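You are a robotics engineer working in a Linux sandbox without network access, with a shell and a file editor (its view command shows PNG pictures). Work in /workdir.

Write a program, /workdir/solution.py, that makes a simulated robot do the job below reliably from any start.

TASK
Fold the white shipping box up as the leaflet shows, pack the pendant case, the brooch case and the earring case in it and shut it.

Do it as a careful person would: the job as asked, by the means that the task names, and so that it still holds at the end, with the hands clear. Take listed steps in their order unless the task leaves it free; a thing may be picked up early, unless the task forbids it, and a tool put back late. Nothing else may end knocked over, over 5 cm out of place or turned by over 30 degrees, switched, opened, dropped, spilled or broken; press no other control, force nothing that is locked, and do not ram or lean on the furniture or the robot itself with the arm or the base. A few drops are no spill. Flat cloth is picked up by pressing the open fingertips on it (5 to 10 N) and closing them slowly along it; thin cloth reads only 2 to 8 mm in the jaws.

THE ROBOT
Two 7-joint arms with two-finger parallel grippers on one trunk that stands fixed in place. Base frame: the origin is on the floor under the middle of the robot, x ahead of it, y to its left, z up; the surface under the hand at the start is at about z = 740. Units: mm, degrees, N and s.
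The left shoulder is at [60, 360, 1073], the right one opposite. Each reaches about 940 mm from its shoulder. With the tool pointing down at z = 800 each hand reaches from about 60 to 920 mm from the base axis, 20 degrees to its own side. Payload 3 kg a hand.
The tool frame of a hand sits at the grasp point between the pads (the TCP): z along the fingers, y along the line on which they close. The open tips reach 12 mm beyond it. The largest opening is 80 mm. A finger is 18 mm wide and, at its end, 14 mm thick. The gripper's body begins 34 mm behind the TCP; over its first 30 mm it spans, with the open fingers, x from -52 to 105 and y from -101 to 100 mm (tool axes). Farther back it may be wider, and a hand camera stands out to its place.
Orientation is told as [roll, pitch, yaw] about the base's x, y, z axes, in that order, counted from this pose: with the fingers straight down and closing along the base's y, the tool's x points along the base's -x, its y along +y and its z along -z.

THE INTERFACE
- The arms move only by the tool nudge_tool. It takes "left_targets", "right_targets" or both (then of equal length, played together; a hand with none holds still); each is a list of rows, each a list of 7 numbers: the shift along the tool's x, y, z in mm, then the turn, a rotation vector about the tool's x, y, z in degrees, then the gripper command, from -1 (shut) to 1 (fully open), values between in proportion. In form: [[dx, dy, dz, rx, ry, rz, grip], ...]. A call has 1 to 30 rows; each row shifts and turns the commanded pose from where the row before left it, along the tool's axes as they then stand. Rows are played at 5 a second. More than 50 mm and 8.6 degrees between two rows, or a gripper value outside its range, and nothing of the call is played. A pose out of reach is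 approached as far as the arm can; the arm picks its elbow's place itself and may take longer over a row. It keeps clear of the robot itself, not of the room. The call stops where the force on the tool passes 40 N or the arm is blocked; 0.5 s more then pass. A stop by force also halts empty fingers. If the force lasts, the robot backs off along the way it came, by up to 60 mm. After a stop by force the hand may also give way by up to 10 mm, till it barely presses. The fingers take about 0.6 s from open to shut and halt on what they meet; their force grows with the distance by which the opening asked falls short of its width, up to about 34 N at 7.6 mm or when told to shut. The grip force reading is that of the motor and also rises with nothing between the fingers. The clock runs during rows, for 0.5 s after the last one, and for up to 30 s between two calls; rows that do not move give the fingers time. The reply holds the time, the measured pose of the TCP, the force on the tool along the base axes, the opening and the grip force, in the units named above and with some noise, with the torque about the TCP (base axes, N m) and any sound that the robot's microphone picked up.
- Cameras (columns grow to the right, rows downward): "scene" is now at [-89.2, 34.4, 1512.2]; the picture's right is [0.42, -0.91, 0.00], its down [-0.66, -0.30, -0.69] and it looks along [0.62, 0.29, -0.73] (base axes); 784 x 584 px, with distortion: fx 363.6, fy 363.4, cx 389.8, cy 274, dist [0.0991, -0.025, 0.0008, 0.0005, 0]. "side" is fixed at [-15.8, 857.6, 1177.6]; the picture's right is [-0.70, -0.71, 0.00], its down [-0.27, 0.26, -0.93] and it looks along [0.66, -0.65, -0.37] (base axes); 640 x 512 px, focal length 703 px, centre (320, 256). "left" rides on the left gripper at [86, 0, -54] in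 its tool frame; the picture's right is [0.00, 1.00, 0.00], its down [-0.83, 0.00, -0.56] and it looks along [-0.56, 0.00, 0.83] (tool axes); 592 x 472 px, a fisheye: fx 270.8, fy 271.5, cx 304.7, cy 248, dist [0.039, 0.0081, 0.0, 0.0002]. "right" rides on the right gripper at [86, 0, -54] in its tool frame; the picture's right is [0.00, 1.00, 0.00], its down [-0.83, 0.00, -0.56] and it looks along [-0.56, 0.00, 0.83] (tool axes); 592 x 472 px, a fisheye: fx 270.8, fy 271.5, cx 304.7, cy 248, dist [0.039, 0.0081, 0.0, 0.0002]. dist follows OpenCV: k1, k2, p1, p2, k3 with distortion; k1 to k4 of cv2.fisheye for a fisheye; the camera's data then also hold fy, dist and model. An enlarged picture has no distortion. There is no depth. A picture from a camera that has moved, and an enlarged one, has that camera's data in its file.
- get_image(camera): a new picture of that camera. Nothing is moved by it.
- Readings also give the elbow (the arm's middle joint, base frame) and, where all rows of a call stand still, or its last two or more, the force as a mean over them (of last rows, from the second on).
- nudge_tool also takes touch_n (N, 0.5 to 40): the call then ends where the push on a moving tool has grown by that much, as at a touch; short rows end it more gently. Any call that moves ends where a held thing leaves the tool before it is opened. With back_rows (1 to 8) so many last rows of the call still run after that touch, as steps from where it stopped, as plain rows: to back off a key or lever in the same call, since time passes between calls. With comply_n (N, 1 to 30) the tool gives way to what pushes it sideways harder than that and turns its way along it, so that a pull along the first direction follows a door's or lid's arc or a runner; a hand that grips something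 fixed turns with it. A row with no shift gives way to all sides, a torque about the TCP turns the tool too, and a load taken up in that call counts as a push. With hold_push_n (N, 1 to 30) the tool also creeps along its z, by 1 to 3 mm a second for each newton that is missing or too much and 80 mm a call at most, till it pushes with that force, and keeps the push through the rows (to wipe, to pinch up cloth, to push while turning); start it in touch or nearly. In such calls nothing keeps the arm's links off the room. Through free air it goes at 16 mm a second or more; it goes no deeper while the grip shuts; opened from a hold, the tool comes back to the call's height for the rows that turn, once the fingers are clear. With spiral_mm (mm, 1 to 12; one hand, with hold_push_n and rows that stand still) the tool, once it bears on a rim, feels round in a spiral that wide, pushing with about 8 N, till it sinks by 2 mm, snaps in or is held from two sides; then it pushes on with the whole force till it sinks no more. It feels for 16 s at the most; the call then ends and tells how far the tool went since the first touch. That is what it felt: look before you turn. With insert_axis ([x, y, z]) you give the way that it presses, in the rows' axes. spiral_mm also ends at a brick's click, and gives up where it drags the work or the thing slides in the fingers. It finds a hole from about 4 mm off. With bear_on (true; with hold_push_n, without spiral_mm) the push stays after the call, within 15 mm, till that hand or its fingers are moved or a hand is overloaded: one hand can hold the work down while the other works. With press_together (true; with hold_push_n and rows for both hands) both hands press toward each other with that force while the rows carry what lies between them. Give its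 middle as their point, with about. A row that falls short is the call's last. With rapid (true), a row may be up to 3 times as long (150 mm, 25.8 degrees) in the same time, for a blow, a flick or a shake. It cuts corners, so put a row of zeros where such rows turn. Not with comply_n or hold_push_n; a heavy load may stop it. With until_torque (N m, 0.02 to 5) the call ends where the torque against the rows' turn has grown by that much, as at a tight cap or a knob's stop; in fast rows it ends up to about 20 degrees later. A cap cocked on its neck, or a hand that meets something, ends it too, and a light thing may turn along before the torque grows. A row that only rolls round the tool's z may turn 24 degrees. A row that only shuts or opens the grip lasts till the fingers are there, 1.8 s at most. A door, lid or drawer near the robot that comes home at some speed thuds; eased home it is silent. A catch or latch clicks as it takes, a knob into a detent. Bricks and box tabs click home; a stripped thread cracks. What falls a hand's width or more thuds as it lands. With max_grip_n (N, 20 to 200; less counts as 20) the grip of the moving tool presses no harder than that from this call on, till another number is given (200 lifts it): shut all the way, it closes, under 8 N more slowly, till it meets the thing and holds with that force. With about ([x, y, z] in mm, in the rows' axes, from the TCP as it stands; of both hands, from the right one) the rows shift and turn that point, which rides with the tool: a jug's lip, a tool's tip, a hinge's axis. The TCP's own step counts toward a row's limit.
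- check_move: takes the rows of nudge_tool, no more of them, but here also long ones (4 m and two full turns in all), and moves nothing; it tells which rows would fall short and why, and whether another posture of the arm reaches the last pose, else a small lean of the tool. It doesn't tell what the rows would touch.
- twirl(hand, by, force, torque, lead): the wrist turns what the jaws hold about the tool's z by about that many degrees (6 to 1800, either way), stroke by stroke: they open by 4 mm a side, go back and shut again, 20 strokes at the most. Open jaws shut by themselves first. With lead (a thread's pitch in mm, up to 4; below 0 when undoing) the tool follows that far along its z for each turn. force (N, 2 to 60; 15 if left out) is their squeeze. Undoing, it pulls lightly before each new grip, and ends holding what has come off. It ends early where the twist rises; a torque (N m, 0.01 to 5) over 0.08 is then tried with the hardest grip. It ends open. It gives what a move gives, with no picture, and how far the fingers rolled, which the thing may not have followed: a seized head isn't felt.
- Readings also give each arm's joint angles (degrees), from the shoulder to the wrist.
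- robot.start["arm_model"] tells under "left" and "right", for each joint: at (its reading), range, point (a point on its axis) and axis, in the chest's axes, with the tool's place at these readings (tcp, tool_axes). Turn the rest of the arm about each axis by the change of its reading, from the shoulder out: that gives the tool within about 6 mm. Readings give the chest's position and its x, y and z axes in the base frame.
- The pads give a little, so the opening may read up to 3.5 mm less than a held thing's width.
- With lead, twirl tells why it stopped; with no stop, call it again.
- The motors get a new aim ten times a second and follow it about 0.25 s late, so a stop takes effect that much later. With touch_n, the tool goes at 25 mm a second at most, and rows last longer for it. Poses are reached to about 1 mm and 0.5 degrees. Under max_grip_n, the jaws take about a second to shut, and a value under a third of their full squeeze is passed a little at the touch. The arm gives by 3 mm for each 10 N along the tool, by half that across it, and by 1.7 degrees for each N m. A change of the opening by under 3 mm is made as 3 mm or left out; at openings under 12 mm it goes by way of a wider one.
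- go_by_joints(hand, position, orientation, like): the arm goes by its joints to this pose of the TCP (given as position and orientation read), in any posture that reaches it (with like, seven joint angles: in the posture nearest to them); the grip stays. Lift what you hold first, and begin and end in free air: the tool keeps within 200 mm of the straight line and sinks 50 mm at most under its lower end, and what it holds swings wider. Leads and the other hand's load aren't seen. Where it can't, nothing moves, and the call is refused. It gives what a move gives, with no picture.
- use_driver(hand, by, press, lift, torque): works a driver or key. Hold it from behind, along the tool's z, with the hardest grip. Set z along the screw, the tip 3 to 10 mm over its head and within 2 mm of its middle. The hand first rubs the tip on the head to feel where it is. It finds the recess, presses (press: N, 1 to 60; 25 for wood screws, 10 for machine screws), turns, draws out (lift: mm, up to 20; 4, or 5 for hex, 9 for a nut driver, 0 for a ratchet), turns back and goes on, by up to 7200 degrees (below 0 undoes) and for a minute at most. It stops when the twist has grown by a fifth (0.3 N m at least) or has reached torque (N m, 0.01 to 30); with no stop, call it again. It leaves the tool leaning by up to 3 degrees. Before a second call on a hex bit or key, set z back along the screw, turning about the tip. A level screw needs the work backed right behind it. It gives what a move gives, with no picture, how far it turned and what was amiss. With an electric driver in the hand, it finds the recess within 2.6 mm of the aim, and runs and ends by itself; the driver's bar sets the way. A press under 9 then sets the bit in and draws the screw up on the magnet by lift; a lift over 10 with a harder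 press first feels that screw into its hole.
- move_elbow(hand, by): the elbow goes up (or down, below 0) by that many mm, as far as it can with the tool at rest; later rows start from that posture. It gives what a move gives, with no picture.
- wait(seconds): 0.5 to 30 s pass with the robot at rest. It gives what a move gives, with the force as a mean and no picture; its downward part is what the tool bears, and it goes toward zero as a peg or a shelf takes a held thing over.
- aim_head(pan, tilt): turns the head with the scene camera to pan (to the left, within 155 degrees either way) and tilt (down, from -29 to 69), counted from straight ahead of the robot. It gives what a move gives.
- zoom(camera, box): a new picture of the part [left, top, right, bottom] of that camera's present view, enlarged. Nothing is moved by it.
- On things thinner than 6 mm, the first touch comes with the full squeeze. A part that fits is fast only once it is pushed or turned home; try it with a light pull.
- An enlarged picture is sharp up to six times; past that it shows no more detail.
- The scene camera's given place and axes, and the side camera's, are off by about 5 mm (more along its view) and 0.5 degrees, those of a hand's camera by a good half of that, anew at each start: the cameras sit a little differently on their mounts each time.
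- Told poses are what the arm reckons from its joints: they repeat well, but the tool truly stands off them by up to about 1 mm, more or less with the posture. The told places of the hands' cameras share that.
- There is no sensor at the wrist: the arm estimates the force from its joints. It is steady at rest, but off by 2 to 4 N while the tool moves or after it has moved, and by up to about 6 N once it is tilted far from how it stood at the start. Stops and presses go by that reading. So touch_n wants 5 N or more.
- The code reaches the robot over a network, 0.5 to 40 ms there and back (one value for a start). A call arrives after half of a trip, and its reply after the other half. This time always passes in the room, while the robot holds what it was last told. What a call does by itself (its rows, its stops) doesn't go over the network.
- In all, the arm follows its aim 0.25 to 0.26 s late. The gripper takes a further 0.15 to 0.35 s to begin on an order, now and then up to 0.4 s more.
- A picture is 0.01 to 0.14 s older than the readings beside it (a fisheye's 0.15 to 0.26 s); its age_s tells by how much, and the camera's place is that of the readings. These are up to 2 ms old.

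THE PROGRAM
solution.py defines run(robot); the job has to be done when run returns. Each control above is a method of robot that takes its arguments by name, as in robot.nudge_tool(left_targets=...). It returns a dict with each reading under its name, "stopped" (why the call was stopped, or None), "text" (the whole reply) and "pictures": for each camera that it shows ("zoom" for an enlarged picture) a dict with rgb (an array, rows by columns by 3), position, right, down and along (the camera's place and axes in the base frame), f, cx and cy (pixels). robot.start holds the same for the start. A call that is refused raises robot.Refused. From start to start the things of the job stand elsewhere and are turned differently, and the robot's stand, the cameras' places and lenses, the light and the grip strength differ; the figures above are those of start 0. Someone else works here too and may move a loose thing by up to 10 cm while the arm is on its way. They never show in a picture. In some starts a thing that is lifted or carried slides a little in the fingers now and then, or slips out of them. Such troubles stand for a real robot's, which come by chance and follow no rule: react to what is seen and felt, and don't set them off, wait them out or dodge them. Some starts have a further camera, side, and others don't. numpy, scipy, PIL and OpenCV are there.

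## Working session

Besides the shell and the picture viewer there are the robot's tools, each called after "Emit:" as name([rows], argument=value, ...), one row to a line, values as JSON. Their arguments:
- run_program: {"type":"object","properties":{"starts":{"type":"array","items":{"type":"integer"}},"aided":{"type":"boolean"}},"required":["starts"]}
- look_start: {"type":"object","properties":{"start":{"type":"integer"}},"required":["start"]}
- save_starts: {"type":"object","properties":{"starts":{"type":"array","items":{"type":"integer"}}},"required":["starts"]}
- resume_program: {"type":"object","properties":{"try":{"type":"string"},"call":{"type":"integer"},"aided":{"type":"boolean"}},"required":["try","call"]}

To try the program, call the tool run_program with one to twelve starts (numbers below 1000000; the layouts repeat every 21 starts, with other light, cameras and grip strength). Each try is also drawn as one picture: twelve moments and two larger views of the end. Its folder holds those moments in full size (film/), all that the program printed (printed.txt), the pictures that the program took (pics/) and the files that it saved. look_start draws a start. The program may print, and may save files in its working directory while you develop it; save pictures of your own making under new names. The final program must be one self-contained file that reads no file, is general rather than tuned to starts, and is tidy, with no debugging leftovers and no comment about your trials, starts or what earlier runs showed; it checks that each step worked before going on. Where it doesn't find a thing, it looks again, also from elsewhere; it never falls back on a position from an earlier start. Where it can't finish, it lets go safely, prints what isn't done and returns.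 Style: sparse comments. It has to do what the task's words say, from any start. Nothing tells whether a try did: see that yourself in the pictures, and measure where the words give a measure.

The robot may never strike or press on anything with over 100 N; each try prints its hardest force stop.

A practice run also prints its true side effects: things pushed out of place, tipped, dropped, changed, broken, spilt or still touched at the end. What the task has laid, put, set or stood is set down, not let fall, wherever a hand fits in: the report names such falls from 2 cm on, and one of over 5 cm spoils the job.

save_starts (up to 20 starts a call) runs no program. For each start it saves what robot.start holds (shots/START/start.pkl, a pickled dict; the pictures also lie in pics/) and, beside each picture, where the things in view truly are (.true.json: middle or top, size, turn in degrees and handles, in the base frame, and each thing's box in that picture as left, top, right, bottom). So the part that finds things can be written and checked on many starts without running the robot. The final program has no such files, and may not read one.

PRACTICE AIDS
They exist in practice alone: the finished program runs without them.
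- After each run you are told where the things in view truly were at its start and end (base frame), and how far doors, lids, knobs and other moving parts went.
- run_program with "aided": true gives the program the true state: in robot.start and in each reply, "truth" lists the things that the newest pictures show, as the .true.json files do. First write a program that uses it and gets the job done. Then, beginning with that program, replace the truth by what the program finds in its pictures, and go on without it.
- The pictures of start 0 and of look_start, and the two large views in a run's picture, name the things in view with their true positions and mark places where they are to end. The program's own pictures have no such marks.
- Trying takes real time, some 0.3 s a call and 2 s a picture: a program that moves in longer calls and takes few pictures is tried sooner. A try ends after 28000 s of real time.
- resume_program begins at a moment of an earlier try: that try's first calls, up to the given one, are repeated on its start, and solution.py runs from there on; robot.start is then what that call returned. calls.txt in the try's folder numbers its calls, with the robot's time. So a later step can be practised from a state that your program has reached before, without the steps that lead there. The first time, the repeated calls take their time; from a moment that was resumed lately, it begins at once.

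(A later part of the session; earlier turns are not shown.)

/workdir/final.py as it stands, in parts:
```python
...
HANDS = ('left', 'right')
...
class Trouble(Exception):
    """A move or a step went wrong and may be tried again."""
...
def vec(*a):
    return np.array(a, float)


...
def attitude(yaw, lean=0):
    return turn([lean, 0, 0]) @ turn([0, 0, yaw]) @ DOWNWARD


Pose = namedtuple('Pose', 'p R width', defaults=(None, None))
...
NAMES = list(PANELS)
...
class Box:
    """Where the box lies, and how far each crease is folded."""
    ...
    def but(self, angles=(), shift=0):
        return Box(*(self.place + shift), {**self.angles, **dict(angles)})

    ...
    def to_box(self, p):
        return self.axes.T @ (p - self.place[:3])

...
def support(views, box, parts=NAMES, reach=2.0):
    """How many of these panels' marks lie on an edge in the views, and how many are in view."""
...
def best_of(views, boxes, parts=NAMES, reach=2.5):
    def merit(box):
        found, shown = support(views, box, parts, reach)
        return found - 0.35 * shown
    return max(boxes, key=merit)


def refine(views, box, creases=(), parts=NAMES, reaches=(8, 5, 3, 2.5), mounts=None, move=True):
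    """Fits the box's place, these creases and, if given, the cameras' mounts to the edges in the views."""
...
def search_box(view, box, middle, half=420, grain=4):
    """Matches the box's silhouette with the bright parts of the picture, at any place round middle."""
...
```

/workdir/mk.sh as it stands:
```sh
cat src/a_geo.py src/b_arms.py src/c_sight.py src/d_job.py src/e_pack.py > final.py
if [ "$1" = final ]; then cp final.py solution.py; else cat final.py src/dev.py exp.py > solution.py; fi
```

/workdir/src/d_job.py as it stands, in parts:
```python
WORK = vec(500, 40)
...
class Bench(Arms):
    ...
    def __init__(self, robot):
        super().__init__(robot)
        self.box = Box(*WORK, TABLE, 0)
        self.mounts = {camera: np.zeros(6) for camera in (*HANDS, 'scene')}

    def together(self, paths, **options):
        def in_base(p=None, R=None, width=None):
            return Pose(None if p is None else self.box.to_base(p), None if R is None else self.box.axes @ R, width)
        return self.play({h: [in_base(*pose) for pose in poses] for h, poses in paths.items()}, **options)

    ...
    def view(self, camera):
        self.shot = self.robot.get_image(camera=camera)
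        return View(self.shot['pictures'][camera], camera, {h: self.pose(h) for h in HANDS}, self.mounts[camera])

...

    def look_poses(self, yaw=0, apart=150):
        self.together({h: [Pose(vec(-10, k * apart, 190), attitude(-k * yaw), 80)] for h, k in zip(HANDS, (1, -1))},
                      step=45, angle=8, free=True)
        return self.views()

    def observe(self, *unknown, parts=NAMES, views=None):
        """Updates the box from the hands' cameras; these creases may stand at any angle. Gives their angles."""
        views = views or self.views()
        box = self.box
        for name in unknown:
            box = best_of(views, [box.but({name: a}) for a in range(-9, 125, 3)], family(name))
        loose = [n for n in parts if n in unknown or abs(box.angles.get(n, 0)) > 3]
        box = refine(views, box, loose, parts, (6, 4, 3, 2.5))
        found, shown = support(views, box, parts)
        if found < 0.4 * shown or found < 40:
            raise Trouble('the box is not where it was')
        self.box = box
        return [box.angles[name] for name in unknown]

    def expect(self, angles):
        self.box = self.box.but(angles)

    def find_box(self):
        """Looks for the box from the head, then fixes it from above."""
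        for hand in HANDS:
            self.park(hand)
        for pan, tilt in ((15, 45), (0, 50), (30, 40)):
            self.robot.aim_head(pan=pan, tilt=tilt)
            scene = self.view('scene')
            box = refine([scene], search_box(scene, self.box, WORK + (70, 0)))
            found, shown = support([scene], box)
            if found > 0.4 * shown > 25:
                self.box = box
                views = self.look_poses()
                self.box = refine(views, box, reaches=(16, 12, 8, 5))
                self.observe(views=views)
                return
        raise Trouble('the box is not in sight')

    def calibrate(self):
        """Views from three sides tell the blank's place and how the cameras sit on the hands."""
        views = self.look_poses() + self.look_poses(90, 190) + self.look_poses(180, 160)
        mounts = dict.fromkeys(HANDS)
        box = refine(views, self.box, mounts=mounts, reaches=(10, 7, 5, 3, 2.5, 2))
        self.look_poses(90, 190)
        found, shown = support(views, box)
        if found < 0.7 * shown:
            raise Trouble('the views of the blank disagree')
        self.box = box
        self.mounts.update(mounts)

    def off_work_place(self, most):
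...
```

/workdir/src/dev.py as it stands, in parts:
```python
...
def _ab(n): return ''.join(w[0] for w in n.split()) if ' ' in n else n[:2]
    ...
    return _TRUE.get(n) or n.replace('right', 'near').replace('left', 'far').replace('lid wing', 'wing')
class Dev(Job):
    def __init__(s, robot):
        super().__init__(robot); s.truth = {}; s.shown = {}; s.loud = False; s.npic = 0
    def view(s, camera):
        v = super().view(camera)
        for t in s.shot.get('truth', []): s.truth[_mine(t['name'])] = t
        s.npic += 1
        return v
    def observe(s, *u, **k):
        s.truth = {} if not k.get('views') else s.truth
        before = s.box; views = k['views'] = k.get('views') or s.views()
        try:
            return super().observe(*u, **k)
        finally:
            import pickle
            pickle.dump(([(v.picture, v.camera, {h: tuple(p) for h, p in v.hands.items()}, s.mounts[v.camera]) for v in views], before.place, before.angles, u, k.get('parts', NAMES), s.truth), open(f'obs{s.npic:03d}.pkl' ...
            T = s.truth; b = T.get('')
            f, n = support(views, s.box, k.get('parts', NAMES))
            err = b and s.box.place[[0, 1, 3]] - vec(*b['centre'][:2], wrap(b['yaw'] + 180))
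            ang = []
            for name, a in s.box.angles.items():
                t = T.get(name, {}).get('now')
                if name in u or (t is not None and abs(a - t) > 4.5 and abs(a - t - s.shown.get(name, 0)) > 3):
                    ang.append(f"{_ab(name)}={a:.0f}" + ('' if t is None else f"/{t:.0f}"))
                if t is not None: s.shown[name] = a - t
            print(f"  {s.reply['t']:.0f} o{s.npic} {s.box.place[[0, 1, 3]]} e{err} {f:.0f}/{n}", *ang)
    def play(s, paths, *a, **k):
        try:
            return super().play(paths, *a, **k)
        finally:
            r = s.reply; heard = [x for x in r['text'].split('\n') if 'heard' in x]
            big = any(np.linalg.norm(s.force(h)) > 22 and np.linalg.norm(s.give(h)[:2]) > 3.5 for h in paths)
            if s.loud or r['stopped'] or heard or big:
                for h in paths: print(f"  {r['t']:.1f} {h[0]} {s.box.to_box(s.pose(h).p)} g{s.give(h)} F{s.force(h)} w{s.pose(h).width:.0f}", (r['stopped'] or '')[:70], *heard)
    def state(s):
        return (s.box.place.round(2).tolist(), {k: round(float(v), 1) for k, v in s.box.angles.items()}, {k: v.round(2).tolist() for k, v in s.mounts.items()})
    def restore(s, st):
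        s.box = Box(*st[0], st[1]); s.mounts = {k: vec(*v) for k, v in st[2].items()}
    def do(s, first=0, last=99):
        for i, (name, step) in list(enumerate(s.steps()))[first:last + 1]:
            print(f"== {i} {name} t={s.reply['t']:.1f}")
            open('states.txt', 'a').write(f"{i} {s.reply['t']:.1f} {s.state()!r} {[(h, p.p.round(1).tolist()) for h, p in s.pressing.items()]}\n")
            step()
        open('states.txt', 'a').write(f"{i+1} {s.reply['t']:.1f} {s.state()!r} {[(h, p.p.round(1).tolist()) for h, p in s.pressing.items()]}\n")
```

```bash
cd /workdir && python3 - <<'E'
s=open('src/d_job.py').read()
s=s.replace("""                self.box = box
                views = self.look_poses()
                self.box = refine(views, box, reaches=(16, 12, 8, 5))
                self.observe(views=views)
                return
""","""                self.box = box
                return self.overview()
""")
s=s.replace("""        views = self.look_poses()
        self.box = refine(views, search_box(views[0], self.box, WORK, 120), reaches=(16, 12, 8, 5))
        self.observe(views=views)
""","""        self.overview()
""")
s=s.replace('''    def expect(self, angles):''','''    def overview(self):
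        """Fixes the box from above with both hands, where its place is known only roughly."""
        views = self.look_poses()
        shifts = [vec(x, y, 0, 0) for x in (-16, 0, 16) for y in (-16, 0, 16)]
        self.box = best_of(views, [refine(views, self.box.but(shift=s), reaches=(12, 8, 5)) for s in shifts], reach=4)
        if not self.calibrated:
            self.box = refine(views, self.box, mounts=self.mounts_of_hands(), reaches=(6, 4, 3))
        self.observe(views=views)

    def expect(self, angles):''')
s=s.replace("""        if not self.calibrated:
            self.box = refine(views, self.box, mounts=self.mounts_of_hands(), reaches=(6, 4, 3))
""","""        if not self.calibrated:
            self.box = refine(views, self.box, mounts=self.mounts, reaches=(6, 4, 3))
""")
s=s.replace("""        self.mounts = {camera: np.zeros(6) for camera in (*HANDS, 'scene')}
""","""        self.mounts = {hand: np.zeros(6) for hand in HANDS}
        self.calibrated = False
""")
s=s.replace("self.mounts[camera])","self.mounts.get(camera, np.zeros(6)))")
s=s.replace("""        mounts = dict.fromkeys(HANDS)
        box = refine(views, self.box, mounts=mounts, reaches=(10, 7, 5, 3, 2.5, 2))
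        self.look_poses(90, 190)
        found, shown = support(views, box)
        if found < 0.7 * shown:
            raise Trouble('the views of the blank disagree')
        self.box = box
        self.mounts.update(mounts)
""","""        self.box = refine(views, self.box, mounts=self.mounts, reaches=(10, 7, 5, 3, 2.5, 2))
        self.spread_hands(90, 190)
        found, shown = support(views, self.box)
        if found < 0.7 * shown:
            raise Trouble('the views of the blank disagree')
        self.calibrated = True
""")
s=s.replace("""    def look_poses(self, yaw=0, apart=150):
        self.together({h: [Pose(vec(-10, k * apart, 190), attitude(-k * yaw), 80)] for h, k in zip(HANDS, (1, -1))},
                      step=45, angle=8, free=True)
        return self.views()
""","""    def spread_hands(self, yaw=0, apart=150):
        self.together({h: [Pose(vec(-10, k * apart, 190), attitude(-k * yaw), 80)] for h, k in zip(HANDS, (1, -1))},
                      step=45, angle=8, free=True)

    def look_poses(self, yaw=0, apart=150):
        self.spread_hands(yaw, apart)
        return self.views()
""")
open('src/d_job.py','w').write(s)
s=open('src/dev.py').read()
s=s.replace("""            return super().observe(*u, **k)
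        finally:""","""            try: super().observe(*u, **k)
            except Trouble:
                print('  LOST')
                if not s.cheat: raise
        finally:""")
s=s.replace("""{f:.0f}/{n}", *ang)
""","""{f:.0f}/{n}", *ang)
        if s.cheat:
            if b and max(abs(err)) > 3.5 and not b['tilt']: s.box.place[[0, 1, 3]] -= err; print('  CHEAT place')
            for name in s.box.angles:
                t = T.get(name, {}).get('now')
                if t is not None and abs(t - s.box.angles[name]) > 7 and name in k.get('parts', NAMES): s.box.angles[name] = t; s.shown[name] = 0
        return [s.box.angles[n] for n in u]
""")
s=s.replace("s.npic = 0","s.npic = 0; s.cheat = 'truth' in robot.start")
open('src/dev.py','w').write(s)
E
cat > exp.py <<'E'
def run(robot):
    Dev(robot).do(0, 6)
E
sh mk.sh; python3 -c "import solution"
```

```text
(no output)
```

Emit:
run_program(starts=[19], aided=true)

```text
start 19: the program crashed; ended at 62 s after 45 calls; force stops 1, the hardest at 40 N; side effects: order box is still touched; picture: runs/059_start19/film.png
truly, at the start (base frame, mm): white shipping box middle [670.0, 120.0, 741.0], turned -180.0 degrees; pendant case middle [677.0, 381.0, 756.0], turned 92.0 degrees; white shipping box inside top [670.0, 118.0, 743.0], turned -180.0 degrees; brooch case middle [593.0, 370.0, 756.0], turned 97.0 degrees; earring case middle [510.0, 360.0, 756.0], turned 102.0 degrees; white shipping box back wall middle [670.0, 24.0, 741.0], turned to -0.0 degrees (shut 90.0, open 0.0); white shipping box lid middle [670.0, -67.0, 741.0], turned to 0.0 degrees (shut 90.0, open 0.0); white shipping box left back ear middle [790.0, 24.0, 741.0], turned to 0.0 degrees (shut 90.0, open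 0.0); white shipping box right back ear middle [550.0, 24.0, 741.0], turned to 0.0 degrees (shut 90.0, open 0.0); white shipping box left lid wing middle [780.0, -70.0, 741.0], turned to 0.0 degrees (shut 90.0, open 0.0); white shipping box right lid wing middle [560.0, -70.0, 741.0], turned to 0.0 degrees (shut 90.0, open 0.0); white shipping box left side middle [791.0, 120.0, 741.0], turned to 0.0 degrees (shut 90.0, open 0.0); white shipping box right side middle [549.0, 120.0, 741.0], turned to 0.0 degrees (shut 90.0, open 0.0); white shipping box lid flap middle [670.0, -153.0, 741.0], turned to 0.0 degrees (shut 90.0, open 0.0); box leaflet middle [930.0, 60.0, 873.0], turned -90.0 degrees; white shipping box front wall middle [670.0, 215.0, 741.0], turned to -0.0 degrees (shut 90.0, open 0.0)
truly, at the end (base frame, mm): white shipping box middle [504.0, 46.0, 741.0], turned -179.0 degrees; pendant case middle [677.0, 381.0, 756.0], turned 92.0 degrees; white shipping box inside top [504.0, 44.0, 743.0], turned -179.0 degrees; brooch case middle [593.0, 370.0, 756.0], turned 97.0 degrees; earring case middle [510.0, 360.0, 756.0], turned 102.0 degrees; white shipping box right side middle [383.0, 43.0, 742.0], turned to 0.2 degrees (shut 90.0, open 0.0); white shipping box front wall middle [502.0, 141.0, 742.0], turned to 0.0 degrees (shut 90.0, open 0.0); white shipping box right back ear middle [386.0, -53.0, 742.0], turned to 0.0 degrees (shut 90.0, open 0.0); white shipping box wall top middle [501.0, 169.0, 742.0], turned to 0.1 degrees (shut 90.0, open 0.0); white shipping box left side middle [625.0, 49.0, 742.0], turned to 0.0 degrees (shut 90.0, open 0.0); white shipping box back wall middle [506.0, -50.0, 741.0], turned to 0.0 degrees (shut 90.0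, open 0.0); white shipping box inner wall middle [500.0, 196.0, 742.0], turned to 0.0 degrees (shut 90.0, open 0.0); white shipping box right front ear middle [381.0, 140.0, 742.0], turned to 0.0 degrees (shut 90.0, open 0.0); white shipping box left front ear middle [622.0, 146.0, 742.0], turned to 0.0 degrees (shut 90.0, open 0.0); white shipping box left back ear middle [627.0, -47.0, 742.0], turned to 0.0 degrees (shut 90.0, open 0.0); white shipping box right lid wing middle [399.0, -146.0, 742.0], turned to 0.1 degrees (shut 90.0, open 0.0)
truly, parts that move: white shipping box back wall turns from 90 (shut) to 0 (open) degrees: -0 at the start, -0 to -0 on the way, 0 at the end; white shipping box lid turns from 90 (shut) to 0 (open) degrees: 0 at the start, 0 to 0 on the way, 0 at the end; white shipping box left back ear turns from 90 (shut) to 0 (open) degrees: 0 at the start, 0 to 0 on the way, 0 at the end; white shipping box right back ear turns from 90 (shut) to 0 (open) degrees: 0 at the start, 0 to 0 on the way, 0 at the end; white shipping box left lid wing turns from 90 (shut) to 0 (open) degrees: 0 at the start, 0 to 0 on the way, 0 at the end; white shipping box right lid wing turns from 90 (shut) to 0 (open) degrees: 0 at the start, 0 to 0.1 on the way, 0.1 at the end; white shipping box left side turns from 90 (shut) to 0 (open) degrees: 0 at the start, 0 to 0 on the way, 0 at the end; white shipping box right side turns from 90 (shut) to 0 (open) degrees: 0 at the start, 0 to 0.2 on the way, 0.2 at the end
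== 0 laying out the blank t=0.0
  9 o3 [672.3 119.2  -0.1] e[ 2.3 -0.8 -0.1] 656/678
  24 o5 [502.6  44.3   0.6] e[ 1.6 -0.7 -0.4] 663/685
== 1 raising the sides t=37.6
  50 o13 [499.   44.6   1. ] e[-2.  -0.4 -0. ] 363/380
Traceback (most recent call last):
  File "solution.py", line 1237, in run
    Dev(robot).do(0, 6)
    ~~~~~~~~~~~~~^^^^^^
  File "solution.py", line 1234, in do
    step()
    ~~~~^^
  File "solution.py", line 761, in raise_sides
    self.start_flap('right', edge)
    ~~~~~~~~~~~~~~~^^^^^^^^^^^^^^^
  File "solution.py", line 733, in start_flap
    self.move(hand, *[edge.finger(slip + (length - 3.6) * cos(t), 0.2 + (length - 2) * sin(t))
    ~~~~~~~~~^^^^^^^^^^^^^^^^^^^^^^^^^^^^^^^^^^^^^^^^^^^^^^^^^^^^^^^^^^^^^^^^^^^^^^^^^^^^^^^^^
  File "solution.py", line 559, in move
    return self.together({hand: poses}, **options)
           ~~~~~~~~~~~~~^^^^^^^^^^^^^^^^^^^^^^^^^^
  File "solution.py", line 556, in together
    return self.play({h: [in_base(*pose) for pose in poses] for h, poses in paths.items()}, **options)
           ~~~~~~~~~^^^^^^^^^^^^^^^^^^^^^^^^^^^^^^^^^^^^^^^^^^^^^^^^^^^^^^^^^^^^^^^^^^^^^^^^^^^^^^^^^^
  File "solution.py", line 1220, in play
    return super().play(paths, *a, **k)
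           ~~~~~~~~~~~~^^^^^^^^^^^^^^^^
  File "solution.py", line 160, in play
    raise Trouble(why)
<run_path>.Trouble: stopped in row 6 (left hand): the force on the tool passed its limit at 40 N (the readings are from after the stop); the commanded pose is now the measured one
```

```bash
cd /workdir && ls runs/059_start19 runs/059_start19/pics | head -50; tail -14 runs/059_start19/calls.txt | cut -c1-420
```

```text
runs/059_start19:
calls.txt
film
film.png
obs003.pkl
obs005.pkl
obs013.pkl
pics
printed.txt
solution.py
states.txt

runs/059_start19/pics:
000_left.json
000_left.png
000_right.json
000_right.png
000_scene.json
000_scene.png
000_side.json
000_side.png
004_scene.json
004_scene.png
007_left.json
007_left.png
008_right.json
008_right.png
017_left.json
017_left.png
018_right.json
018_right.png
022_left.json
022_left.png
023_right.json
023_right.png
026_left.json
026_left.png
027_right.json
027_right.png
031_left.json
031_left.png
032_right.json
032_right.png
042_left.json
042_left.png
043_right.json
043_right.png
32 45.0 s nudge_tool
33 46.6 s nudge_tool
34 48.7 s nudge_tool
35 49.7 s wait
36 49.7 s get_image
37 49.7 s get_image
38 51.9 s nudge_tool
39 54.1 s nudge_tool
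40 55.6 s nudge_tool
41 57.2 s nudge_tool
42 58.3 s nudge_tool
43 59.4 s nudge_tool
44 61.0 s nudge_tool
45 62.5 s nudge_tool
```

```bash
cd /workdir && python3 - <<'E'
s=open('src/dev.py').read()
s=s.replace("class Dev(Job):\n    def __init__(s, robot):\n        super().__init__(robot);","""class Spy:
    def __init__(s, robot): s._r = robot; s.start = robot.start; s.Refused = robot.Refused; s.n = 0; s.job = None
    def __getattr__(s, name):
        f = getattr(s._r, name)
        def call(**k):
            r = f(**k); s.n += 1; j = s.job
            if 'left_position' in r:
                import inspect
                who = [x.function for x in inspect.stack(0) if x.function not in ('call', 'play', 'move', 'together', 'do', 'run', '<module>', '_run_code', '_run_module_as_main')][:2]
                txt = ' '.join(f"{h[0].upper() if h + '_targets' in k else h[0]}{j.box.to_box(vec(*r[h + '_position']))}F{vec(*r[h + '_contact_force']).round()}w{r[h + '_grip_width']:.0f}" for h in HANDS)
                rows = max([len(v) for kk, v in k.items() if kk.endswith('targets')] or [0])
                heard = [x for x in r['text'].split('\\n') if 'heard' in x]
                open('log.txt', 'a').write(re.sub(r' +', ' ', f"{s.n} {r['t']:.1f} {who[0]}:{rows or name} {txt} {(r['stopped'] or '')[:75]} {' '.join(heard)}").replace('[ ', '[').replace('. ', ' ').replace('.]', ']') + '\\n')
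            return r
        return call
class Dev(Job):
    def __init__(s, robot):
        robot = Spy(robot); robot.job = s
        super().__init__(robot);""")
a=s.index("    def play(s, paths"); b=s.index("    def state(s)")
s=s[:a]+s[b:]
s=s.replace("""            step()
""","""            try: step()
            except Trouble as e:
                print('TROUBLE', s.reply['t'], e); s.view('scene'); return
""").replace("{i} {s.reply['t']:.1f} {s.state()","{i} {s.robot.n} {s.reply['t']:.1f} {s.state()").replace("{i+1} {s.reply['t']:.1f} {s.state()","{i+1} {s.robot.n} {s.reply['t']:.1f} {s.state()")
open('src/dev.py','w').write(s)
E
cat runs/059_start19/states.txt | tail -1; grep -n "37.6" runs/059_start19/calls.txt
cat > exp.py <<E
def run(robot):
    j = Dev(robot)
    j.restore($(tail -1 runs/059_start19/states.txt | cut -d' ' -f3- | sed 's/ \[\]$//'))
    j.calibrated = True
    j.do(1, 6)
E
sh mk.sh; python3 -c "import solution"; cat exp.py
```

```text
1 37.6 ([499.78, 44.43, 740.45, 0.84], {'front': 0.0, 'rim': 0.0, 'inner': 0.0, 'back': 0.0, 'lid': 0.0, 'flap': 0.0, 'near side': 0.0, 'near wing': 0.0, 'near front ear': 0.0, 'near back ear': 0.0, 'far side': 0.0, 'far wing': 0.0, 'far front ear': 0.0, 'far back ear': 0.0}, {'left': [-1.05, -3.43, -2.61, -0.29, 0.22, 0.16], 'right': [0.97, -0.59, -0.61, 0.11, -0.08, 0.26]}) []
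29:29 37.6 s nudge_tool
def run(robot):
    j = Dev(robot)
    j.restore(([499.78, 44.43, 740.45, 0.84], {'front': 0.0, 'rim': 0.0, 'inner': 0.0, 'back': 0.0, 'lid': 0.0, 'flap': 0.0, 'near side': 0.0, 'near wing': 0.0, 'near front ear': 0.0, 'near back ear': 0.0, 'far side': 0.0, 'far wing': 0.0, 'far front ear': 0.0, 'far back ear': 0.0}, {'left': [-1.05, -3.43, -2.61, -0.29, 0.22, 0.16], 'right': [0.97, -0.59, -0.61, 0.11, -0.08, 0.26]}))
    j.calibrated = True
    j.do(1, 6)
```

Emit:
resume_program(try="059_start19", call=29, aided=true)

```text
start 19: the program ran to its end; ended at 403 s after 197 calls; force stops 1, the hardest at 45 N; side effects: order box front is still touched; order box inner is still touched; order box back is still touched; picture: runs/060_start19/film.png
truly, at the start (base frame, mm): white shipping box middle [670.0, 120.0, 741.0], turned -180.0 degrees; pendant case middle [677.0, 381.0, 756.0], turned 92.0 degrees; white shipping box inside top [670.0, 118.0, 743.0], turned -180.0 degrees; brooch case middle [593.0, 370.0, 756.0], turned 97.0 degrees; earring case middle [510.0, 360.0, 756.0], turned 102.0 degrees; white shipping box back wall middle [670.0, 24.0, 741.0], turned to -0.0 degrees (shut 90.0, open 0.0); white shipping box lid middle [670.0, -67.0, 741.0], turned to 0.0 degrees (shut 90.0, open 0.0); white shipping box left back ear middle [790.0, 24.0, 741.0], turned to 0.0 degrees (shut 90.0, open 0.0); white shipping box right back ear middle [550.0, 24.0, 741.0], turned to 0.0 degrees (shut 90.0, open 0.0); white shipping box left lid wing middle [780.0, -70.0, 741.0], turned to 0.0 degrees (shut 90.0, open 0.0); white shipping box right lid wing middle [560.0, -70.0, 741.0], turned to 0.0 degrees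 (shut 90.0, open 0.0); white shipping box left side middle [791.0, 120.0, 741.0], turned to 0.0 degrees (shut 90.0, open 0.0); white shipping box right side middle [549.0, 120.0, 741.0], turned to 0.0 degrees (shut 90.0, open 0.0); white shipping box lid flap middle [670.0, -153.0, 741.0], turned to 0.0 degrees (shut 90.0, open 0.0); box leaflet middle [930.0, 60.0, 873.0], turned -90.0 degrees; white shipping box front wall middle [670.0, 215.0, 741.0], turned to -0.0 degrees (shut 90.0, open 0.0)
truly, at the end (base frame, mm): white shipping box middle [506.0, 46.0, 741.0], turned -179.0 degrees; pendant case middle [677.0, 381.0, 756.0], turned 92.0 degrees; white shipping box inside top [506.0, 44.0, 743.0], turned -179.0 degrees; brooch case middle [593.0, 370.0, 756.0], turned 97.0 degrees; earring case middle [510.0, 360.0, 756.0], turned 102.0 degrees; white shipping box inner wall middle [505.0, 89.0, 791.0], turned to 47.5 degrees (shut 90.0, open 0.0); white shipping box back wall middle [508.0, -50.0, 741.0], turned to -0.0 degrees (shut 90.0, open 0.0); white shipping box wall top middle [504.0, 115.0, 792.0], turned to 50.3 degrees (shut 90.0, open 0.0); white shipping box front wall middle [504.0, 118.0, 766.0], turned to 89.6 degrees (shut 90.0, open 0.0); white shipping box left front ear middle [574.0, 114.0, 769.0], turned to 94.1 degrees (shut 90.0, open 0.0); white shipping box right back ear middle [435.0, -28.0, 768.0], turned to 81.0 degrees (shut 90.0, open 0.0); white shipping box left back ear middle [580.0, -22.0, 768.0], turned to 87.5 degrees (shut 90.0, open 0.0); white shipping box right front ear middle [434.0, 110.0, 769.0], turned to 93.8 degrees (shut 90.0, open 0.0); white shipping box lid middle [510.0, -140.0, 742.0], turned to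 0.1 degrees (shut 90.0, open 0.0); white shipping box left side middle [605.0, 48.0, 766.0], turned to 83.3 degrees (shut 90.0, open 0.0); white shipping box right side middle [407.0, 43.0, 766.0], turned to 83.6 degrees (shut 90.0, open 0.0)
truly, parts that move: white shipping box back wall turns from 90 (shut) to 0 (open) degrees: -0 at the start, -0.1 to -0 on the way, -0 at the end; white shipping box lid turns from 90 (shut) to 0 (open) degrees: 0 at the start, 0 to 0.1 on the way, 0.1 at the end; white shipping box left back ear turns from 90 (shut) to 0 (open) degrees: 0 at the start, -18.2 to 147.7 on the way, 87.5 at the end; white shipping box right back ear turns from 90 (shut) to 0 (open) degrees: 0 at the start, -30.9 to 137.5 on the way, 81 at the end; white shipping box left lid wing turns from 90 (shut) to 0 (open) degrees: 0 at the start, 0 to 0.1 on the way, 0.1 at the end; white shipping box right lid wing turns from 90 (shut) to 0 (open) degrees: 0 at the start, 0 to 0.1 on the way, 0.1 at the end; white shipping box left side turns from 90 (shut) to 0 (open) degrees: 0 at the start, 0 to 144.2 on the way, 83.3 at the end; white shipping box right side turns from 90 (shut) to 0 (open) degrees: 0 at the start, 0 to 148.9 on the way, 83.6 at the end
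== 1 raising the sides t=37.6
  49 o2 [499.3  44.5   1. ] e[-1.7 -0.5 -0. ] 366/381
  82 o4 [500.5  44.3   1.4] e[-1.5 -0.7  0.4] 305/347 ns=48/46
  92 o6 [500.9  44.7   1.4] e[-1.1 -0.3  0.4] 349/367
  122 o8 [500.7  45.1   1.4] e[-1.3 -0.9  0.4] 279/321 fs=47/49
== 2 creasing the sides t=122.3
  131 o10 [501.4  45.1   1.5] e[-0.6 -0.9  0.5] 286/300
  158 o12 [500.4  44.6   1. ] e[-1.6 -0.4  0. ] 193/277 fs=85/86 ffe=0/-6 fbe=0/-6
  189 o14 [500.6  44.7   0.7] e[-2.4 -1.3 -0.3] 110/257 ns=60/88 nfe=0/-14 nbe=0/-14
== 3 folding in the back ears t=189.0
  190 o16 [504.   44.8   2. ] e[ 1.  -1.2  1. ] 159/270 nbe=96/-14
  218 o18 [502.7  44.7   1.5] e[-0.3 -1.3  0.5] 206/300 ns=90/85 nbe=85/81
  219 o20 [502.7  44.8   1.5] e[-0.3 -1.2  0.5] 218/299 fbe=-6
  248 o22 [502.8  45.    1.5] e[-1.2 -1.   0.5] 211/287 fbe=88/88
== 4 folding in the front ears t=247.8
  262 o24 [502.9  45.4   1.4] e[-0.1 -0.6  0.4] 216/323 nfe=-0/-14
  289 o26 [502.4  45.5   1.4] e[-0.6 -0.5  0.4] 179/268 nfe=84/82
  290 o28 [502.4  45.5   1.4] e[-0.6 -0.5  0.4] 193/268 ffe=-6
  320 o30 [502.8  44.9   1.4] e[-0.2 -1.1  0.4] 211/303 ffe=84/84
== 5 raising the front wall t=320.2
  332 o32 [502.8  45.3   1.5] e[-0.2 -0.7  0.5] 177/248
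  354 o34 [504.   46.1   1.5] e[-0.   0.1  0.5] 152/220 ri=22/23
  383 o36 [504.1  46.3   1.7] e[-0.9  0.3  0.7] 189/230 fr=52/51
== 6 locking the front wall t=383.2
  392 o38 [504.2  45.1   1.5] e[ 0.2 -0.9  0.5] 205/286
TROUBLE 403.1 stopped in row 9 (left hand): the force on the tool passed its limit at 45 N (the readings are from after the stop); the commanded pose is now the measured one
```

```bash
cd /workdir && head -22 runs/060_start19/log.txt; echo; grep -n "bend" runs/060_start19/log.txt | sed -n '7,24p'; echo; tail -22 runs/060_start19/log.txt; cut -c1-60 runs/060_start19/states.txt
```

```text
1 38.5 over:2 l[-10 190.4 189.7]F[2 -1 -1]w80 R[-60 -150.6 129.4]F[-0 -1 1]w0 
2 41.4 over:12 L[0.7 107.7 160 ]F[-2 -1 0]w80 r[-59.5 -150.7 129.9]F[-1 -2 1]w0 
3 44.6 over:13 L[11.5 24.4 129.8]F[-3 1 -0]w80 r[-59.5 -150.7 129.9]F[-1 -1 1]w0 
4 46.2 bear_down:5 L[11.9 25.4 22.5]F[-1 1 1]w80 r[-59.6 -150.8 129.9]F[1 -2 0]w0 
5 48.3 bear_down:8 L[11.8 25.5 17.1]F[-8 2 26]w80 r[-60.1 -150.9 130.3]F[1 -2 0]w0 
6 49.3 wait:wait l[11.8 25.5 17.1]F[-8 2 26]w80 r[-60.1 -151 130.3]F[1 -2 0]w0 
9 51.5 over:4 l[12.4 25.4 17.1]F[-8 3 26]w80 R[-165.2 -25.8 130.6]F[0 -1 0]w0 
10 53.8 start_flap:5 l[12.4 25.4 17.1]F[-8 2 26]w80 R[-163.9 -24.7 19.6]F[0 -1 0]w0 
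11 55.3 start_flap:5 l[12.4 25.4 17.1]F[-8 2 26]w80 R[-164.5 -25 12.2]F[-1 -0 0]w0 
12 57.0 start_flap:6 l[12.5 25.4 17.1]F[-7 2 26]w80 R[-158.3 -24.8 12.1]F[-1 -1 1]w0 
13 58.1 start_flap:3 l[12.5 25.4 17.1]F[-7 2 26]w80 R[-156.8 -24.3 12.4]F[-2 -1 1]w0 
14 59.2 start_flap:3 l[12.5 25.4 17.1]F[-7 2 26]w80 R[-156.5 -24.3 12.4]F[-5 -1 1]w0 
15 62.7 start_flap:15 l[13.9 25.7 17.2]F[-6 -0 26]w80 R[-141.2 -25 45.9]F[-8 -3 1]w0 
16 65.2 wait:wait l[14 25.7 17.2]F[-5 -0 25]w80 r[-141.1 -25 45.9]F[-7 -3 1]w0 
17 67.4 start_flap:8 l[14 25.7 17.2]F[-6 -1 26]w80 R[-164.6 -24.2 19.3]F[0 -0 0]w0 
18 71.5 bend:18 l[14.1 25.7 17.2]F[-5 -0 25]w80 R[-114 -24.6 52.1]F[-4 -1 3]w0 
19 77.0 wait:wait l[14.2 25.6 17.2]F[-5 -0 25]w80 r[-113.8 -24.6 52 ]F[-4 -0 3]w0 
20 78.7 bend:6 l[14.2 25.6 17.2]F[-5 -0 25]w80 R[-163.8 -24.6 54.8]F[1 -1 1]w0 
21 79.6 rise:2 l[14.2 25.6 17.2]F[-4 -0 24]w80 R[-164.2 -25.6 109.5]F[0 -1 -1]w0 
22 80.5 rise:2 L[12.1 24.7 59.3]F[-1 -1 -0]w80 r[-163.5 -25.4 109.5]F[1 -1 -1]w0 
23 81.5 wait:wait l[12.5 25.5 60.1]F[-4 0 -1]w80 r[-163.7 -25.3 109.6]F[1 -1 -1]w0 
26 82.5 rise:1 l[11.8 25.6 60.1]F[-3 0 0]w80 R[-164.6 -23.8 130.3]F[0 0 -1]w0 

53:63 141.0 bend:4 l[-0.6 149.9 17.1]F[-10 2 25]w80 R[82.3 -0.8 40.8]F[7 -0 3]w0 
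54:64 142.3 bend:4 l[-0.6 149.8 17.1]F[-10 2 25]w80 R[80.8 -0.9 39.9]F[6 -0 4]w0 
55:65 143.6 bend:4 l[-0.6 149.8 17.1]F[-9 1 24]w80 R[80 -0.7 38.6]F[6 -4 6]w0 
56:66 145.0 bend:4 l[-0.6 149.8 17.1]F[-9 1 24]w80 R[79 -0.6 37.5]F[7 -3 7]w0 
58:68 156.4 bend:12 l[-0.6 149.8 17.1]F[-9 1 25]w80 R[163.5 0.1 54.5]F[-1 -1 -0]w0 
63:75 163.3 bend:5 l[-0.7 150.4 17.1]F[-9 1 25]w80 R[-164.6 -0.1 38.4]F[0 -1 2]w0 
64:76 169.1 bend:26 l[-0 150.4 17.1]F[-8 0 24]w80 R[-81.8 -0 41.9]F[-4 -2 1]w0 
65:77 170.4 bend:4 l[-0 150.4 17.1]F[-7 0 24]w80 R[-80.5 -0.1 40.5]F[-5 -2 3]w0 
66:78 171.7 bend:4 l[0.1 150.4 17.1]F[-7 0 24]w80 R[-79 -0.1 39 ]F[-7 -2 5]w0 
67:79 173.0 bend:4 l[0.1 150.4 17.1]F[-7 0 23]w80 R[-77.5 -0.2 37.4]F[-8 -3 8]w0 
68:80 174.3 bend:4 l[0.2 150.5 17.1]F[-7 0 23]w80 R[-76.3 -0 35.7]F[-9 -5 10]w0 
69:81 175.6 bend:4 l[0.3 150.6 17.1]F[-6 1 23]w80 R[-75.1 0.1 34.3]F[-9 -6 12]w0 
71:83 187.1 bend:12 l[0.4 150.6 17.1]F[-7 1 24]w80 R[-162.8 -0.2 54.7]F[0 -0 -1]w0 

169 352.7 rise:3 L[-0.3 192.9 89.7]F[0 1 -0]w0 r[1.3 -47.6 14.5]F[-3 -4 22]w50 
170 353.8 wait:wait l[-0 192.8 89.6]F[0 1 0]w0 r[1.5 -47.5 14.5]F[-3 -4 23]w50 
173 354.8 rise:1 L[-1.1 191.5 99.4]F[-1 -0 -1]w0 r[0.4 -48.3 14.5]F[-3 -4 23]w50 
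174 357.9 over:13 L[-0.5 192.4 100 ]F[-2 -0 -2]w0 r[0.5 -48.1 14.5]F[-3 -4 23]w50 
175 359.2 raise_front:4 L[0.2 192.4 16.1]F[-2 1 -0]w0 r[0.5 -48.1 14.5]F[-3 -4 24]w50 
176 365.7 raise_front:30 L[-0.1 85.3 65.8]F[-3 4 -0]w0 r[0.6 -48 14.5]F[-2 -3 22]w50 
177 366.8 raise_front:3 L[-0.1 76.8 65.2]F[-2 3 4]w0 r[0.6 -48 14.5]F[-2 -3 22]w50 
178 375.3 wait:wait l[-0.1 76.6 65.2]F[-1 2 4]w0 r[0.7 -48 14.5]F[-2 -3 22]w50 
179 378.0 raise_front:11 L[0.1 175.6 82.1]F[-3 1 -3]w0 r[0.7 -48 14.5]F[-2 -4 22]w50 
180 379.0 rise:2 L[-0.1 174.8 130.5]F[-3 -2 -1]w0 r[0.7 -47.9 14.5]F[-1 -4 21]w50 
181 382.2 over:13 L[-0.6 169.5 150.1]F[-0 0 0]w47 r[0.8 -47.9 14.5]F[-2 -3 23]w50 
182 383.2 wait:wait l[-0.5 169.5 150.1]F[-0 0 -0]w47 r[0.8 -47.9 14.5]F[-2 -3 22]w50 
185 384.3 over:1 L[0.2 170.5 150.4]F[1 1 2]w47 r[0.5 -48 14.5]F[-2 -3 22]w50 
186 385.8 rise:5 l[0.6 170.5 150.2]F[0 0 2]w47 R[-2.1 -49.5 129.9]F[-1 0 -0]w50 
187 386.9 over:3 l[0.8 170.2 149.1]F[-1 1 -0]w47 R[0.4 -97.3 130.2]F[-2 1 0]w80 
188 388.4 bear_down:5 l[0.7 170.3 149.2]F[0 2 0]w47 R[0 -97.8 22.9]F[-1 1 1]w80 
189 390.5 bear_down:8 l[0.3 170.3 149.4]F[-0 2 0]w47 R[-0.4 -98.4 16.6]F[-8 -2 25]w80 
190 391.5 wait:wait l[0.3 170.3 149.4]F[-0 2 0]w47 r[-0.4 -98.4 16.6]F[-8 -2 24]w80 
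193 393.3 roll_front:5 L[-0.2 165.3 89.6]F[1 1 0]w47 r[-0.1 -97.3 16.6]F[-7 -3 25]w80 
194 399.6 roll_front:29 L[2 57.5 61.4]F[-2 8 12]w46 r[-0 -97.3 16.6]F[-7 -3 25]w80 
195 401.8 roll_front:17 L[3.6 53.5 57.3]F[0 3 -0]w44 r[1.5 -97.3 17.1]F[-2 0 6]w80 stopped in row 9 (left hand): the force on the tool passed its limit at 45 
196 403.1 _take_stop:4 l[3.9 54.6 57.3]F[-1 -0 2]w44 R[1.4 -96.9 16.6]F[-5 -2 28]w80 
1 0 37.6 ([499.78, 44.43, 740.45, 0.84], {'front': 0.0, 'rim
2 50 122.3 ([500.73, 45.08, 740.45, 1.37], {'front': 0.0, 'r
3 87 189.0 ([500.56, 44.72, 740.45, 0.66], {'front': 0.0, 'r
4 115 247.8 ([502.83, 45.02, 740.46, 1.53], {'front': 0.0, '
5 150 320.2 ([502.81, 44.93, 740.46, 1.43], {'front': 0.0, '
6 184 383.2 ([504.14, 46.27, 740.46, 1.67], {'front': 52.3, 
```

```bash
cd /workdir && ls runs/060_start19/film; python3 - <<'E'
import cv2
im=cv2.imread('runs/060_start19/film.png'); print(im.shape)
E
```

```text
00_0s.png
01_25s.png
02_45s.png
03_71s.png
04_88s.png
05_119s.png
06_142s.png
07_184s.png
08_224s.png
09_288s.png
10_344s.png
11_403s.png
(1000, 1280, 3)
```

View /workdir/runs/060_start19/film.png

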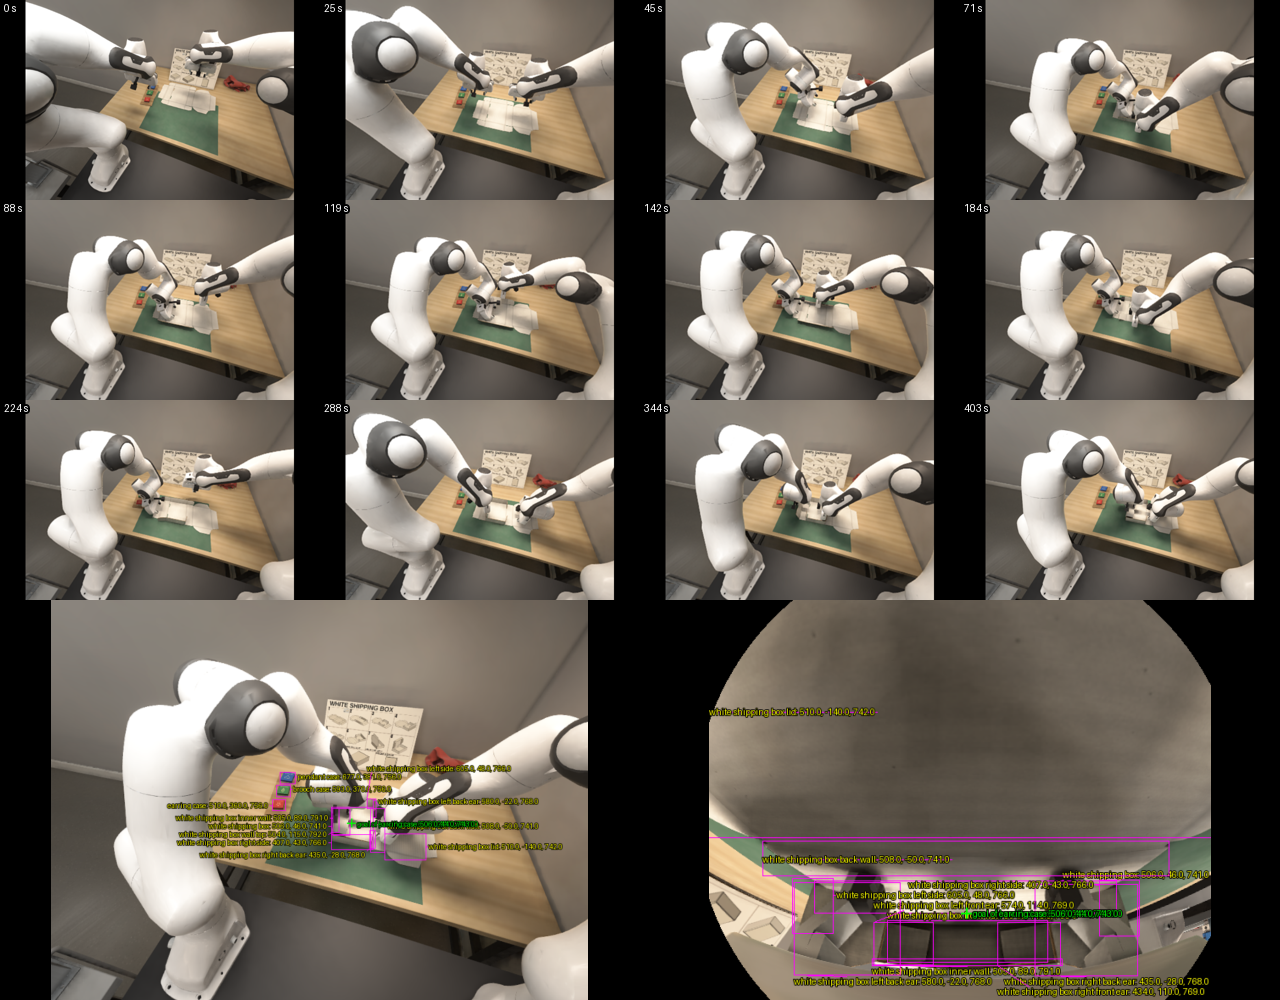

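```bash
cd /workdir && cat > rs.py <<'E'
# python3 rs.py RUN STEP 'body'  -> exp.py that restores the state at that step; prints the call to resume from
import sys, ast, re
run, step, body = sys.argv[1], int(sys.argv[2]), sys.argv[3]
line = [l for l in open(f'runs/{run}/states.txt') if l.startswith(f'{step} ')][-1]
_, n, t, rest = line.split(' ', 3)
i = rest.rindex(') [') + 1
calls = [l.split() for l in open(f'runs/{run}/calls.txt') if l[0].isdigit()]
call = [c[0] for c in calls if abs(float(c[1]) - float(t)) < 0.06][-1]
open('exp.py', 'w').write(f"def run(robot):\n    j = Dev(robot)\n    j.restore({rest[:i]}, {rest[i:].strip()})\n" + ''.join('    ' + l + '\n' for l in body.split('\n')))
import os; os.system('sh mk.sh && python3 -c "import solution"'); print('resume', run, call)
E
python3 - <<'E'
s=open('src/dev.py').read()
s=s.replace("""    def restore(s, st):
        s.box = Box(*st[0], st[1]); s.mounts = {k: vec(*v) for k, v in st[2].items()}
""","""    def restore(s, st, press=()):
        s.box = Box(*st[0], st[1]); s.mounts = {k: vec(*v) for k, v in st[2].items()}; s.calibrated = True
        for h, p in press: s.aim[h] = s.pressing[h] = s.aim[h]._replace(p=vec(*p))
    def true(s, tag, *names, cams=('scene', 'left')):
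        s.truth = {}
        for c in cams: s.view(c)
        print('  #', f"{s.reply['t']:.0f}", tag, *[f"{_ab(n)}={t['now']:.1f}" for n, t in sorted(s.truth.items()) if any(x in n for x in names) and 'now' in t])
""")
open('src/dev.py','w').write(s)
E
python3 rs.py 060_start19 5 "j.true('start','side','ear')
for side in ('near side','far side'):
    j.bend('left', Edge(side, 20, 47.5, -90), 84, 95, 3)
    j.true(side,'side','ear')
j.wait(20); j.true('later','side','ear')
j.do(5,5); j.true('front','side','ear')
j.do(6,6); j.true('end','side','ear','front','rim','inner')"
```

```text
resume 060_start19 179
```

Emit:
resume_program(try="060_start19", call=179, aided=true)

```text
start 19: the program ran to its end; ended at 456 s after 74 calls; force stops 1, the hardest at 47 N; side effects: order box front is still touched; order box inner is still touched; order box back is still touched; order box roll is still touched; picture: runs/061_start19/film.png
truly, at the start (base frame, mm): white shipping box middle [670.0, 120.0, 741.0], turned -180.0 degrees; pendant case middle [677.0, 381.0, 756.0], turned 92.0 degrees; white shipping box inside top [670.0, 118.0, 743.0], turned -180.0 degrees; brooch case middle [593.0, 370.0, 756.0], turned 97.0 degrees; earring case middle [510.0, 360.0, 756.0], turned 102.0 degrees; white shipping box back wall middle [670.0, 24.0, 741.0], turned to -0.0 degrees (shut 90.0, open 0.0); white shipping box lid middle [670.0, -67.0, 741.0], turned to 0.0 degrees (shut 90.0, open 0.0); white shipping box left back ear middle [790.0, 24.0, 741.0], turned to 0.0 degrees (shut 90.0, open 0.0); white shipping box right back ear middle [550.0, 24.0, 741.0], turned to 0.0 degrees (shut 90.0, open 0.0); white shipping box left lid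 wing middle [780.0, -70.0, 741.0], turned to 0.0 degrees (shut 90.0, open 0.0); white shipping box right lid wing middle [560.0, -70.0, 741.0], turned to 0.0 degrees (shut 90.0, open 0.0); white shipping box left side middle [791.0, 120.0, 741.0], turned to 0.0 degrees (shut 90.0, open 0.0); white shipping box right side middle [549.0, 120.0, 741.0], turned to 0.0 degrees (shut 90.0, open 0.0); white shipping box lid flap middle [670.0, -153.0, 741.0], turned to 0.0 degrees (shut 90.0, open 0.0); box leaflet middle [930.0, 60.0, 873.0], turned -90.0 degrees; white shipping box front wall middle [670.0, 215.0, 741.0], turned to -0.0 degrees (shut 90.0, open 0.0)
truly, at the end (base frame, mm): white shipping box middle [506.0, 45.0, 742.0], turned -178.0 degrees; pendant case middle [677.0, 381.0, 756.0], turned 92.0 degrees; white shipping box inside top [506.0, 43.0, 743.0], turned -178.0 degrees; brooch case middle [593.0, 370.0, 756.0], turned 97.0 degrees; earring case middle [510.0, 360.0, 756.0], turned 102.0 degrees; white shipping box front wall middle [504.0, 116.0, 766.0], turned to 90.3 degrees (shut 90.0, open 0.0); white shipping box inner wall middle [504.0, 110.0, 768.0], turned to 105.7 degrees (shut 90.0, open 0.0); white shipping box back wall middle [508.0, -51.0, 741.0], turned to 0.1 degrees (shut 90.0, open 0.0); white shipping box wall top middle [504.0, 112.0, 791.0], turned to 74.5 degrees (shut 90.0, open 0.0); white shipping box left front ear middle [572.0, 115.0, 767.0], turned to 89.8 degrees (shut 90.0, open 0.0); white shipping box right front ear middle [436.0, 111.0, 767.0], turned to 89.8 degrees (shut 90.0, open 0.0); white shipping box left back ear middle [578.0, -23.0, 766.0], turned to 87.5 degrees (shut 90.0, open 0.0); white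 shipping box right back ear middle [437.0, -30.0, 766.0], turned to 81.0 degrees (shut 90.0, open 0.0); white shipping box lid middle [511.0, -142.0, 742.0], turned to 0.1 degrees (shut 90.0, open 0.0); white shipping box left side middle [603.0, 47.0, 766.0], turned to 88.6 degrees (shut 90.0, open 0.0); white shipping box right side middle [409.0, 42.0, 766.0], turned to 88.6 degrees (shut 90.0, open 0.0)
truly, parts that move: white shipping box back wall turns from 90 (shut) to 0 (open) degrees: -0 at the start, -0.3 to 0.1 on the way, 0.1 at the end; white shipping box lid turns from 90 (shut) to 0 (open) degrees: 0 at the start, 0 to 0.8 on the way, 0.1 at the end; white shipping box left back ear turns from 90 (shut) to 0 (open) degrees: 0 at the start, -18.2 to 147.7 on the way, 87.5 at the end; white shipping box right back ear turns from 90 (shut) to 0 (open) degrees: 0 at the start, -30.9 to 137.5 on the way, 81 at the end; white shipping box left lid wing turns from 90 (shut) to 0 (open) degrees: 0 at the start, 0 to 0.1 on the way, 0.1 at the end; white shipping box right lid wing turns from 90 (shut) to 0 (open) degrees: 0 at the start, 0 to 0.1 on the way, 0.1 at the end; white shipping box left side turns from 90 (shut) to 0 (open) degrees: 0 at the start, 0 to 144.2 on the way, 88.6 at the end; white shipping box right side turns from 90 (shut) to 0 (open) degrees: 0 at the start, 0 to 148.9 on the way, 88.6 at the end
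  # 320 start fbe=87.5 ffe=83.6 fs=82.6 nbe=81.1 nw=0.1
  # 333 near side fbe=87.5 fs=82.6 nbe=81.1 nfe=82.4 ns=89.2 nw=0.1
  # 347 far side fbe=87.5 ffe=83.5 fs=86.2 nbe=81.1 ns=89.2 nw=0.1
  # 368 later fbe=87.5 ffe=83.5 fs=86.2 nbe=81.1 ns=89.1 nw=0.1
== 5 raising the front wall t=367.9
  379 o10 [503.3  45.5   1.5] e[-0.7 -0.5  0.5] 169/241
  400 o12 [504.3  46.2   1.4] e[-0.7  0.2  0.4] 162/222 ri=21/24 in=5/0
  430 o14 [504.6  46.3   1.6] e[-0.4 -0.7  0.6] 193/238 fr=52/51
  # 430 front fbe=87.5 ffe=83.6 fs=84.4 nbe=81.1 nfe=83.5 ns=85.2
== 6 locking the front wall t=429.9
  439 o18 [504.1  45.4   1.5] e[ 0.1 -0.6  0.5] 221/304
TROUBLE 456.1 stopped in row 6 (left hand): the force on the tool passed its limit at 47 N (the readings are from after the stop); the commanded pose is now the measured one
  # 456 end fbe=87.5 ffe=89.8 fs=88.6 fr=90.3 in=105.7 nbe=81.0 nfe=89.8 ns=88.6 ri=74.5
```

```bash
cd /workdir && grep -n "bend" runs/061_start19/log.txt | cut -d: -f2- | sed -n '2,3p;6,7p'; tail -11 runs/061_start19/log.txt; cut -c1-30 runs/061_start19/states.txt
```

```text
5 326.8 bend:14 L[-109.4 19.8 52.5]F[-4 0 -1]w0 r[0.9 -159.5 16.7]F[-5 1 27]w80 
7 332.2 bend:7 L[-163.6 19.5 53.9]F[2 -1 0]w0 r[0.9 -159.5 16.7]F[-5 1 27]w80 
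16 346.4 bend:7 L[164.1 19.7 54.4]F[0 -1 1]w0 r[1 -159.4 16.7]F[-5 1 27]w80 
59 433.2 rise:5 l[0.3 169.7 150 ]F[1 -0 1]w47 R[-3 -49.3 130.3]F[-1 -0 -0]w50 
60 434.5 over:3 l[0.3 169.9 149.9]F[2 -0 1]w47 R[0.4 -97.8 129.7]F[-0 -0 1]w80 
61 436.0 bear_down:5 l[0.4 170 149.9]F[1 0 -0]w47 R[-0.2 -98 22.8]F[-1 0 1]w80 
62 438.1 bear_down:8 l[-0 170 150.1]F[1 0 -0]w47 R[0.2 -98.1 16.7]F[-7 -2 25]w80 
63 439.1 wait:wait l[-0 170 150.1]F[1 0 -0]w47 r[0.2 -98.1 16.7]F[-7 -2 25]w80 
66 440.8 roll_front:5 L[0.2 165.5 90.1]F[-0 1 0]w47 r[1 -97.2 16.7]F[-7 -2 25]w80 
67 447.1 roll_front:29 L[1.1 55.7 59.1]F[-1 4 8]w46 r[1.1 -97.2 16.7]F[-6 -1 25]w80 
68 451.0 roll_front:17 L[0.7 60.9 30.2]F[1 3 7]w26 r[1.1 -97.2 16.7]F[-6 -1 24]w80 
69 452.9 grip:4 L[1 67 30]F[0 19 8]w11 r[1.8 -98.4 16.8]F[-4 -5 25]w80 
70 454.6 roll_front:7 L[3.2 66.8 17.9]F[1 0 3]w9 r[2.8 -99.4 17.3]F[0 -1 3]w79 stopped in row 6 (left hand): the force on the tool passed its limit at 47 
71 456.1 _take_stop:5 l[2.9 67 18.3]F[1 1 0]w9 R[2.8 -99.2 16.8]F[-3 -7 25]w79 
5 22 367.9 ([502.81, 44.93, 74
6 55 429.9 ([504.64, 46.31, 74
6 57 429.9 ([504.64, 46.31, 74
```

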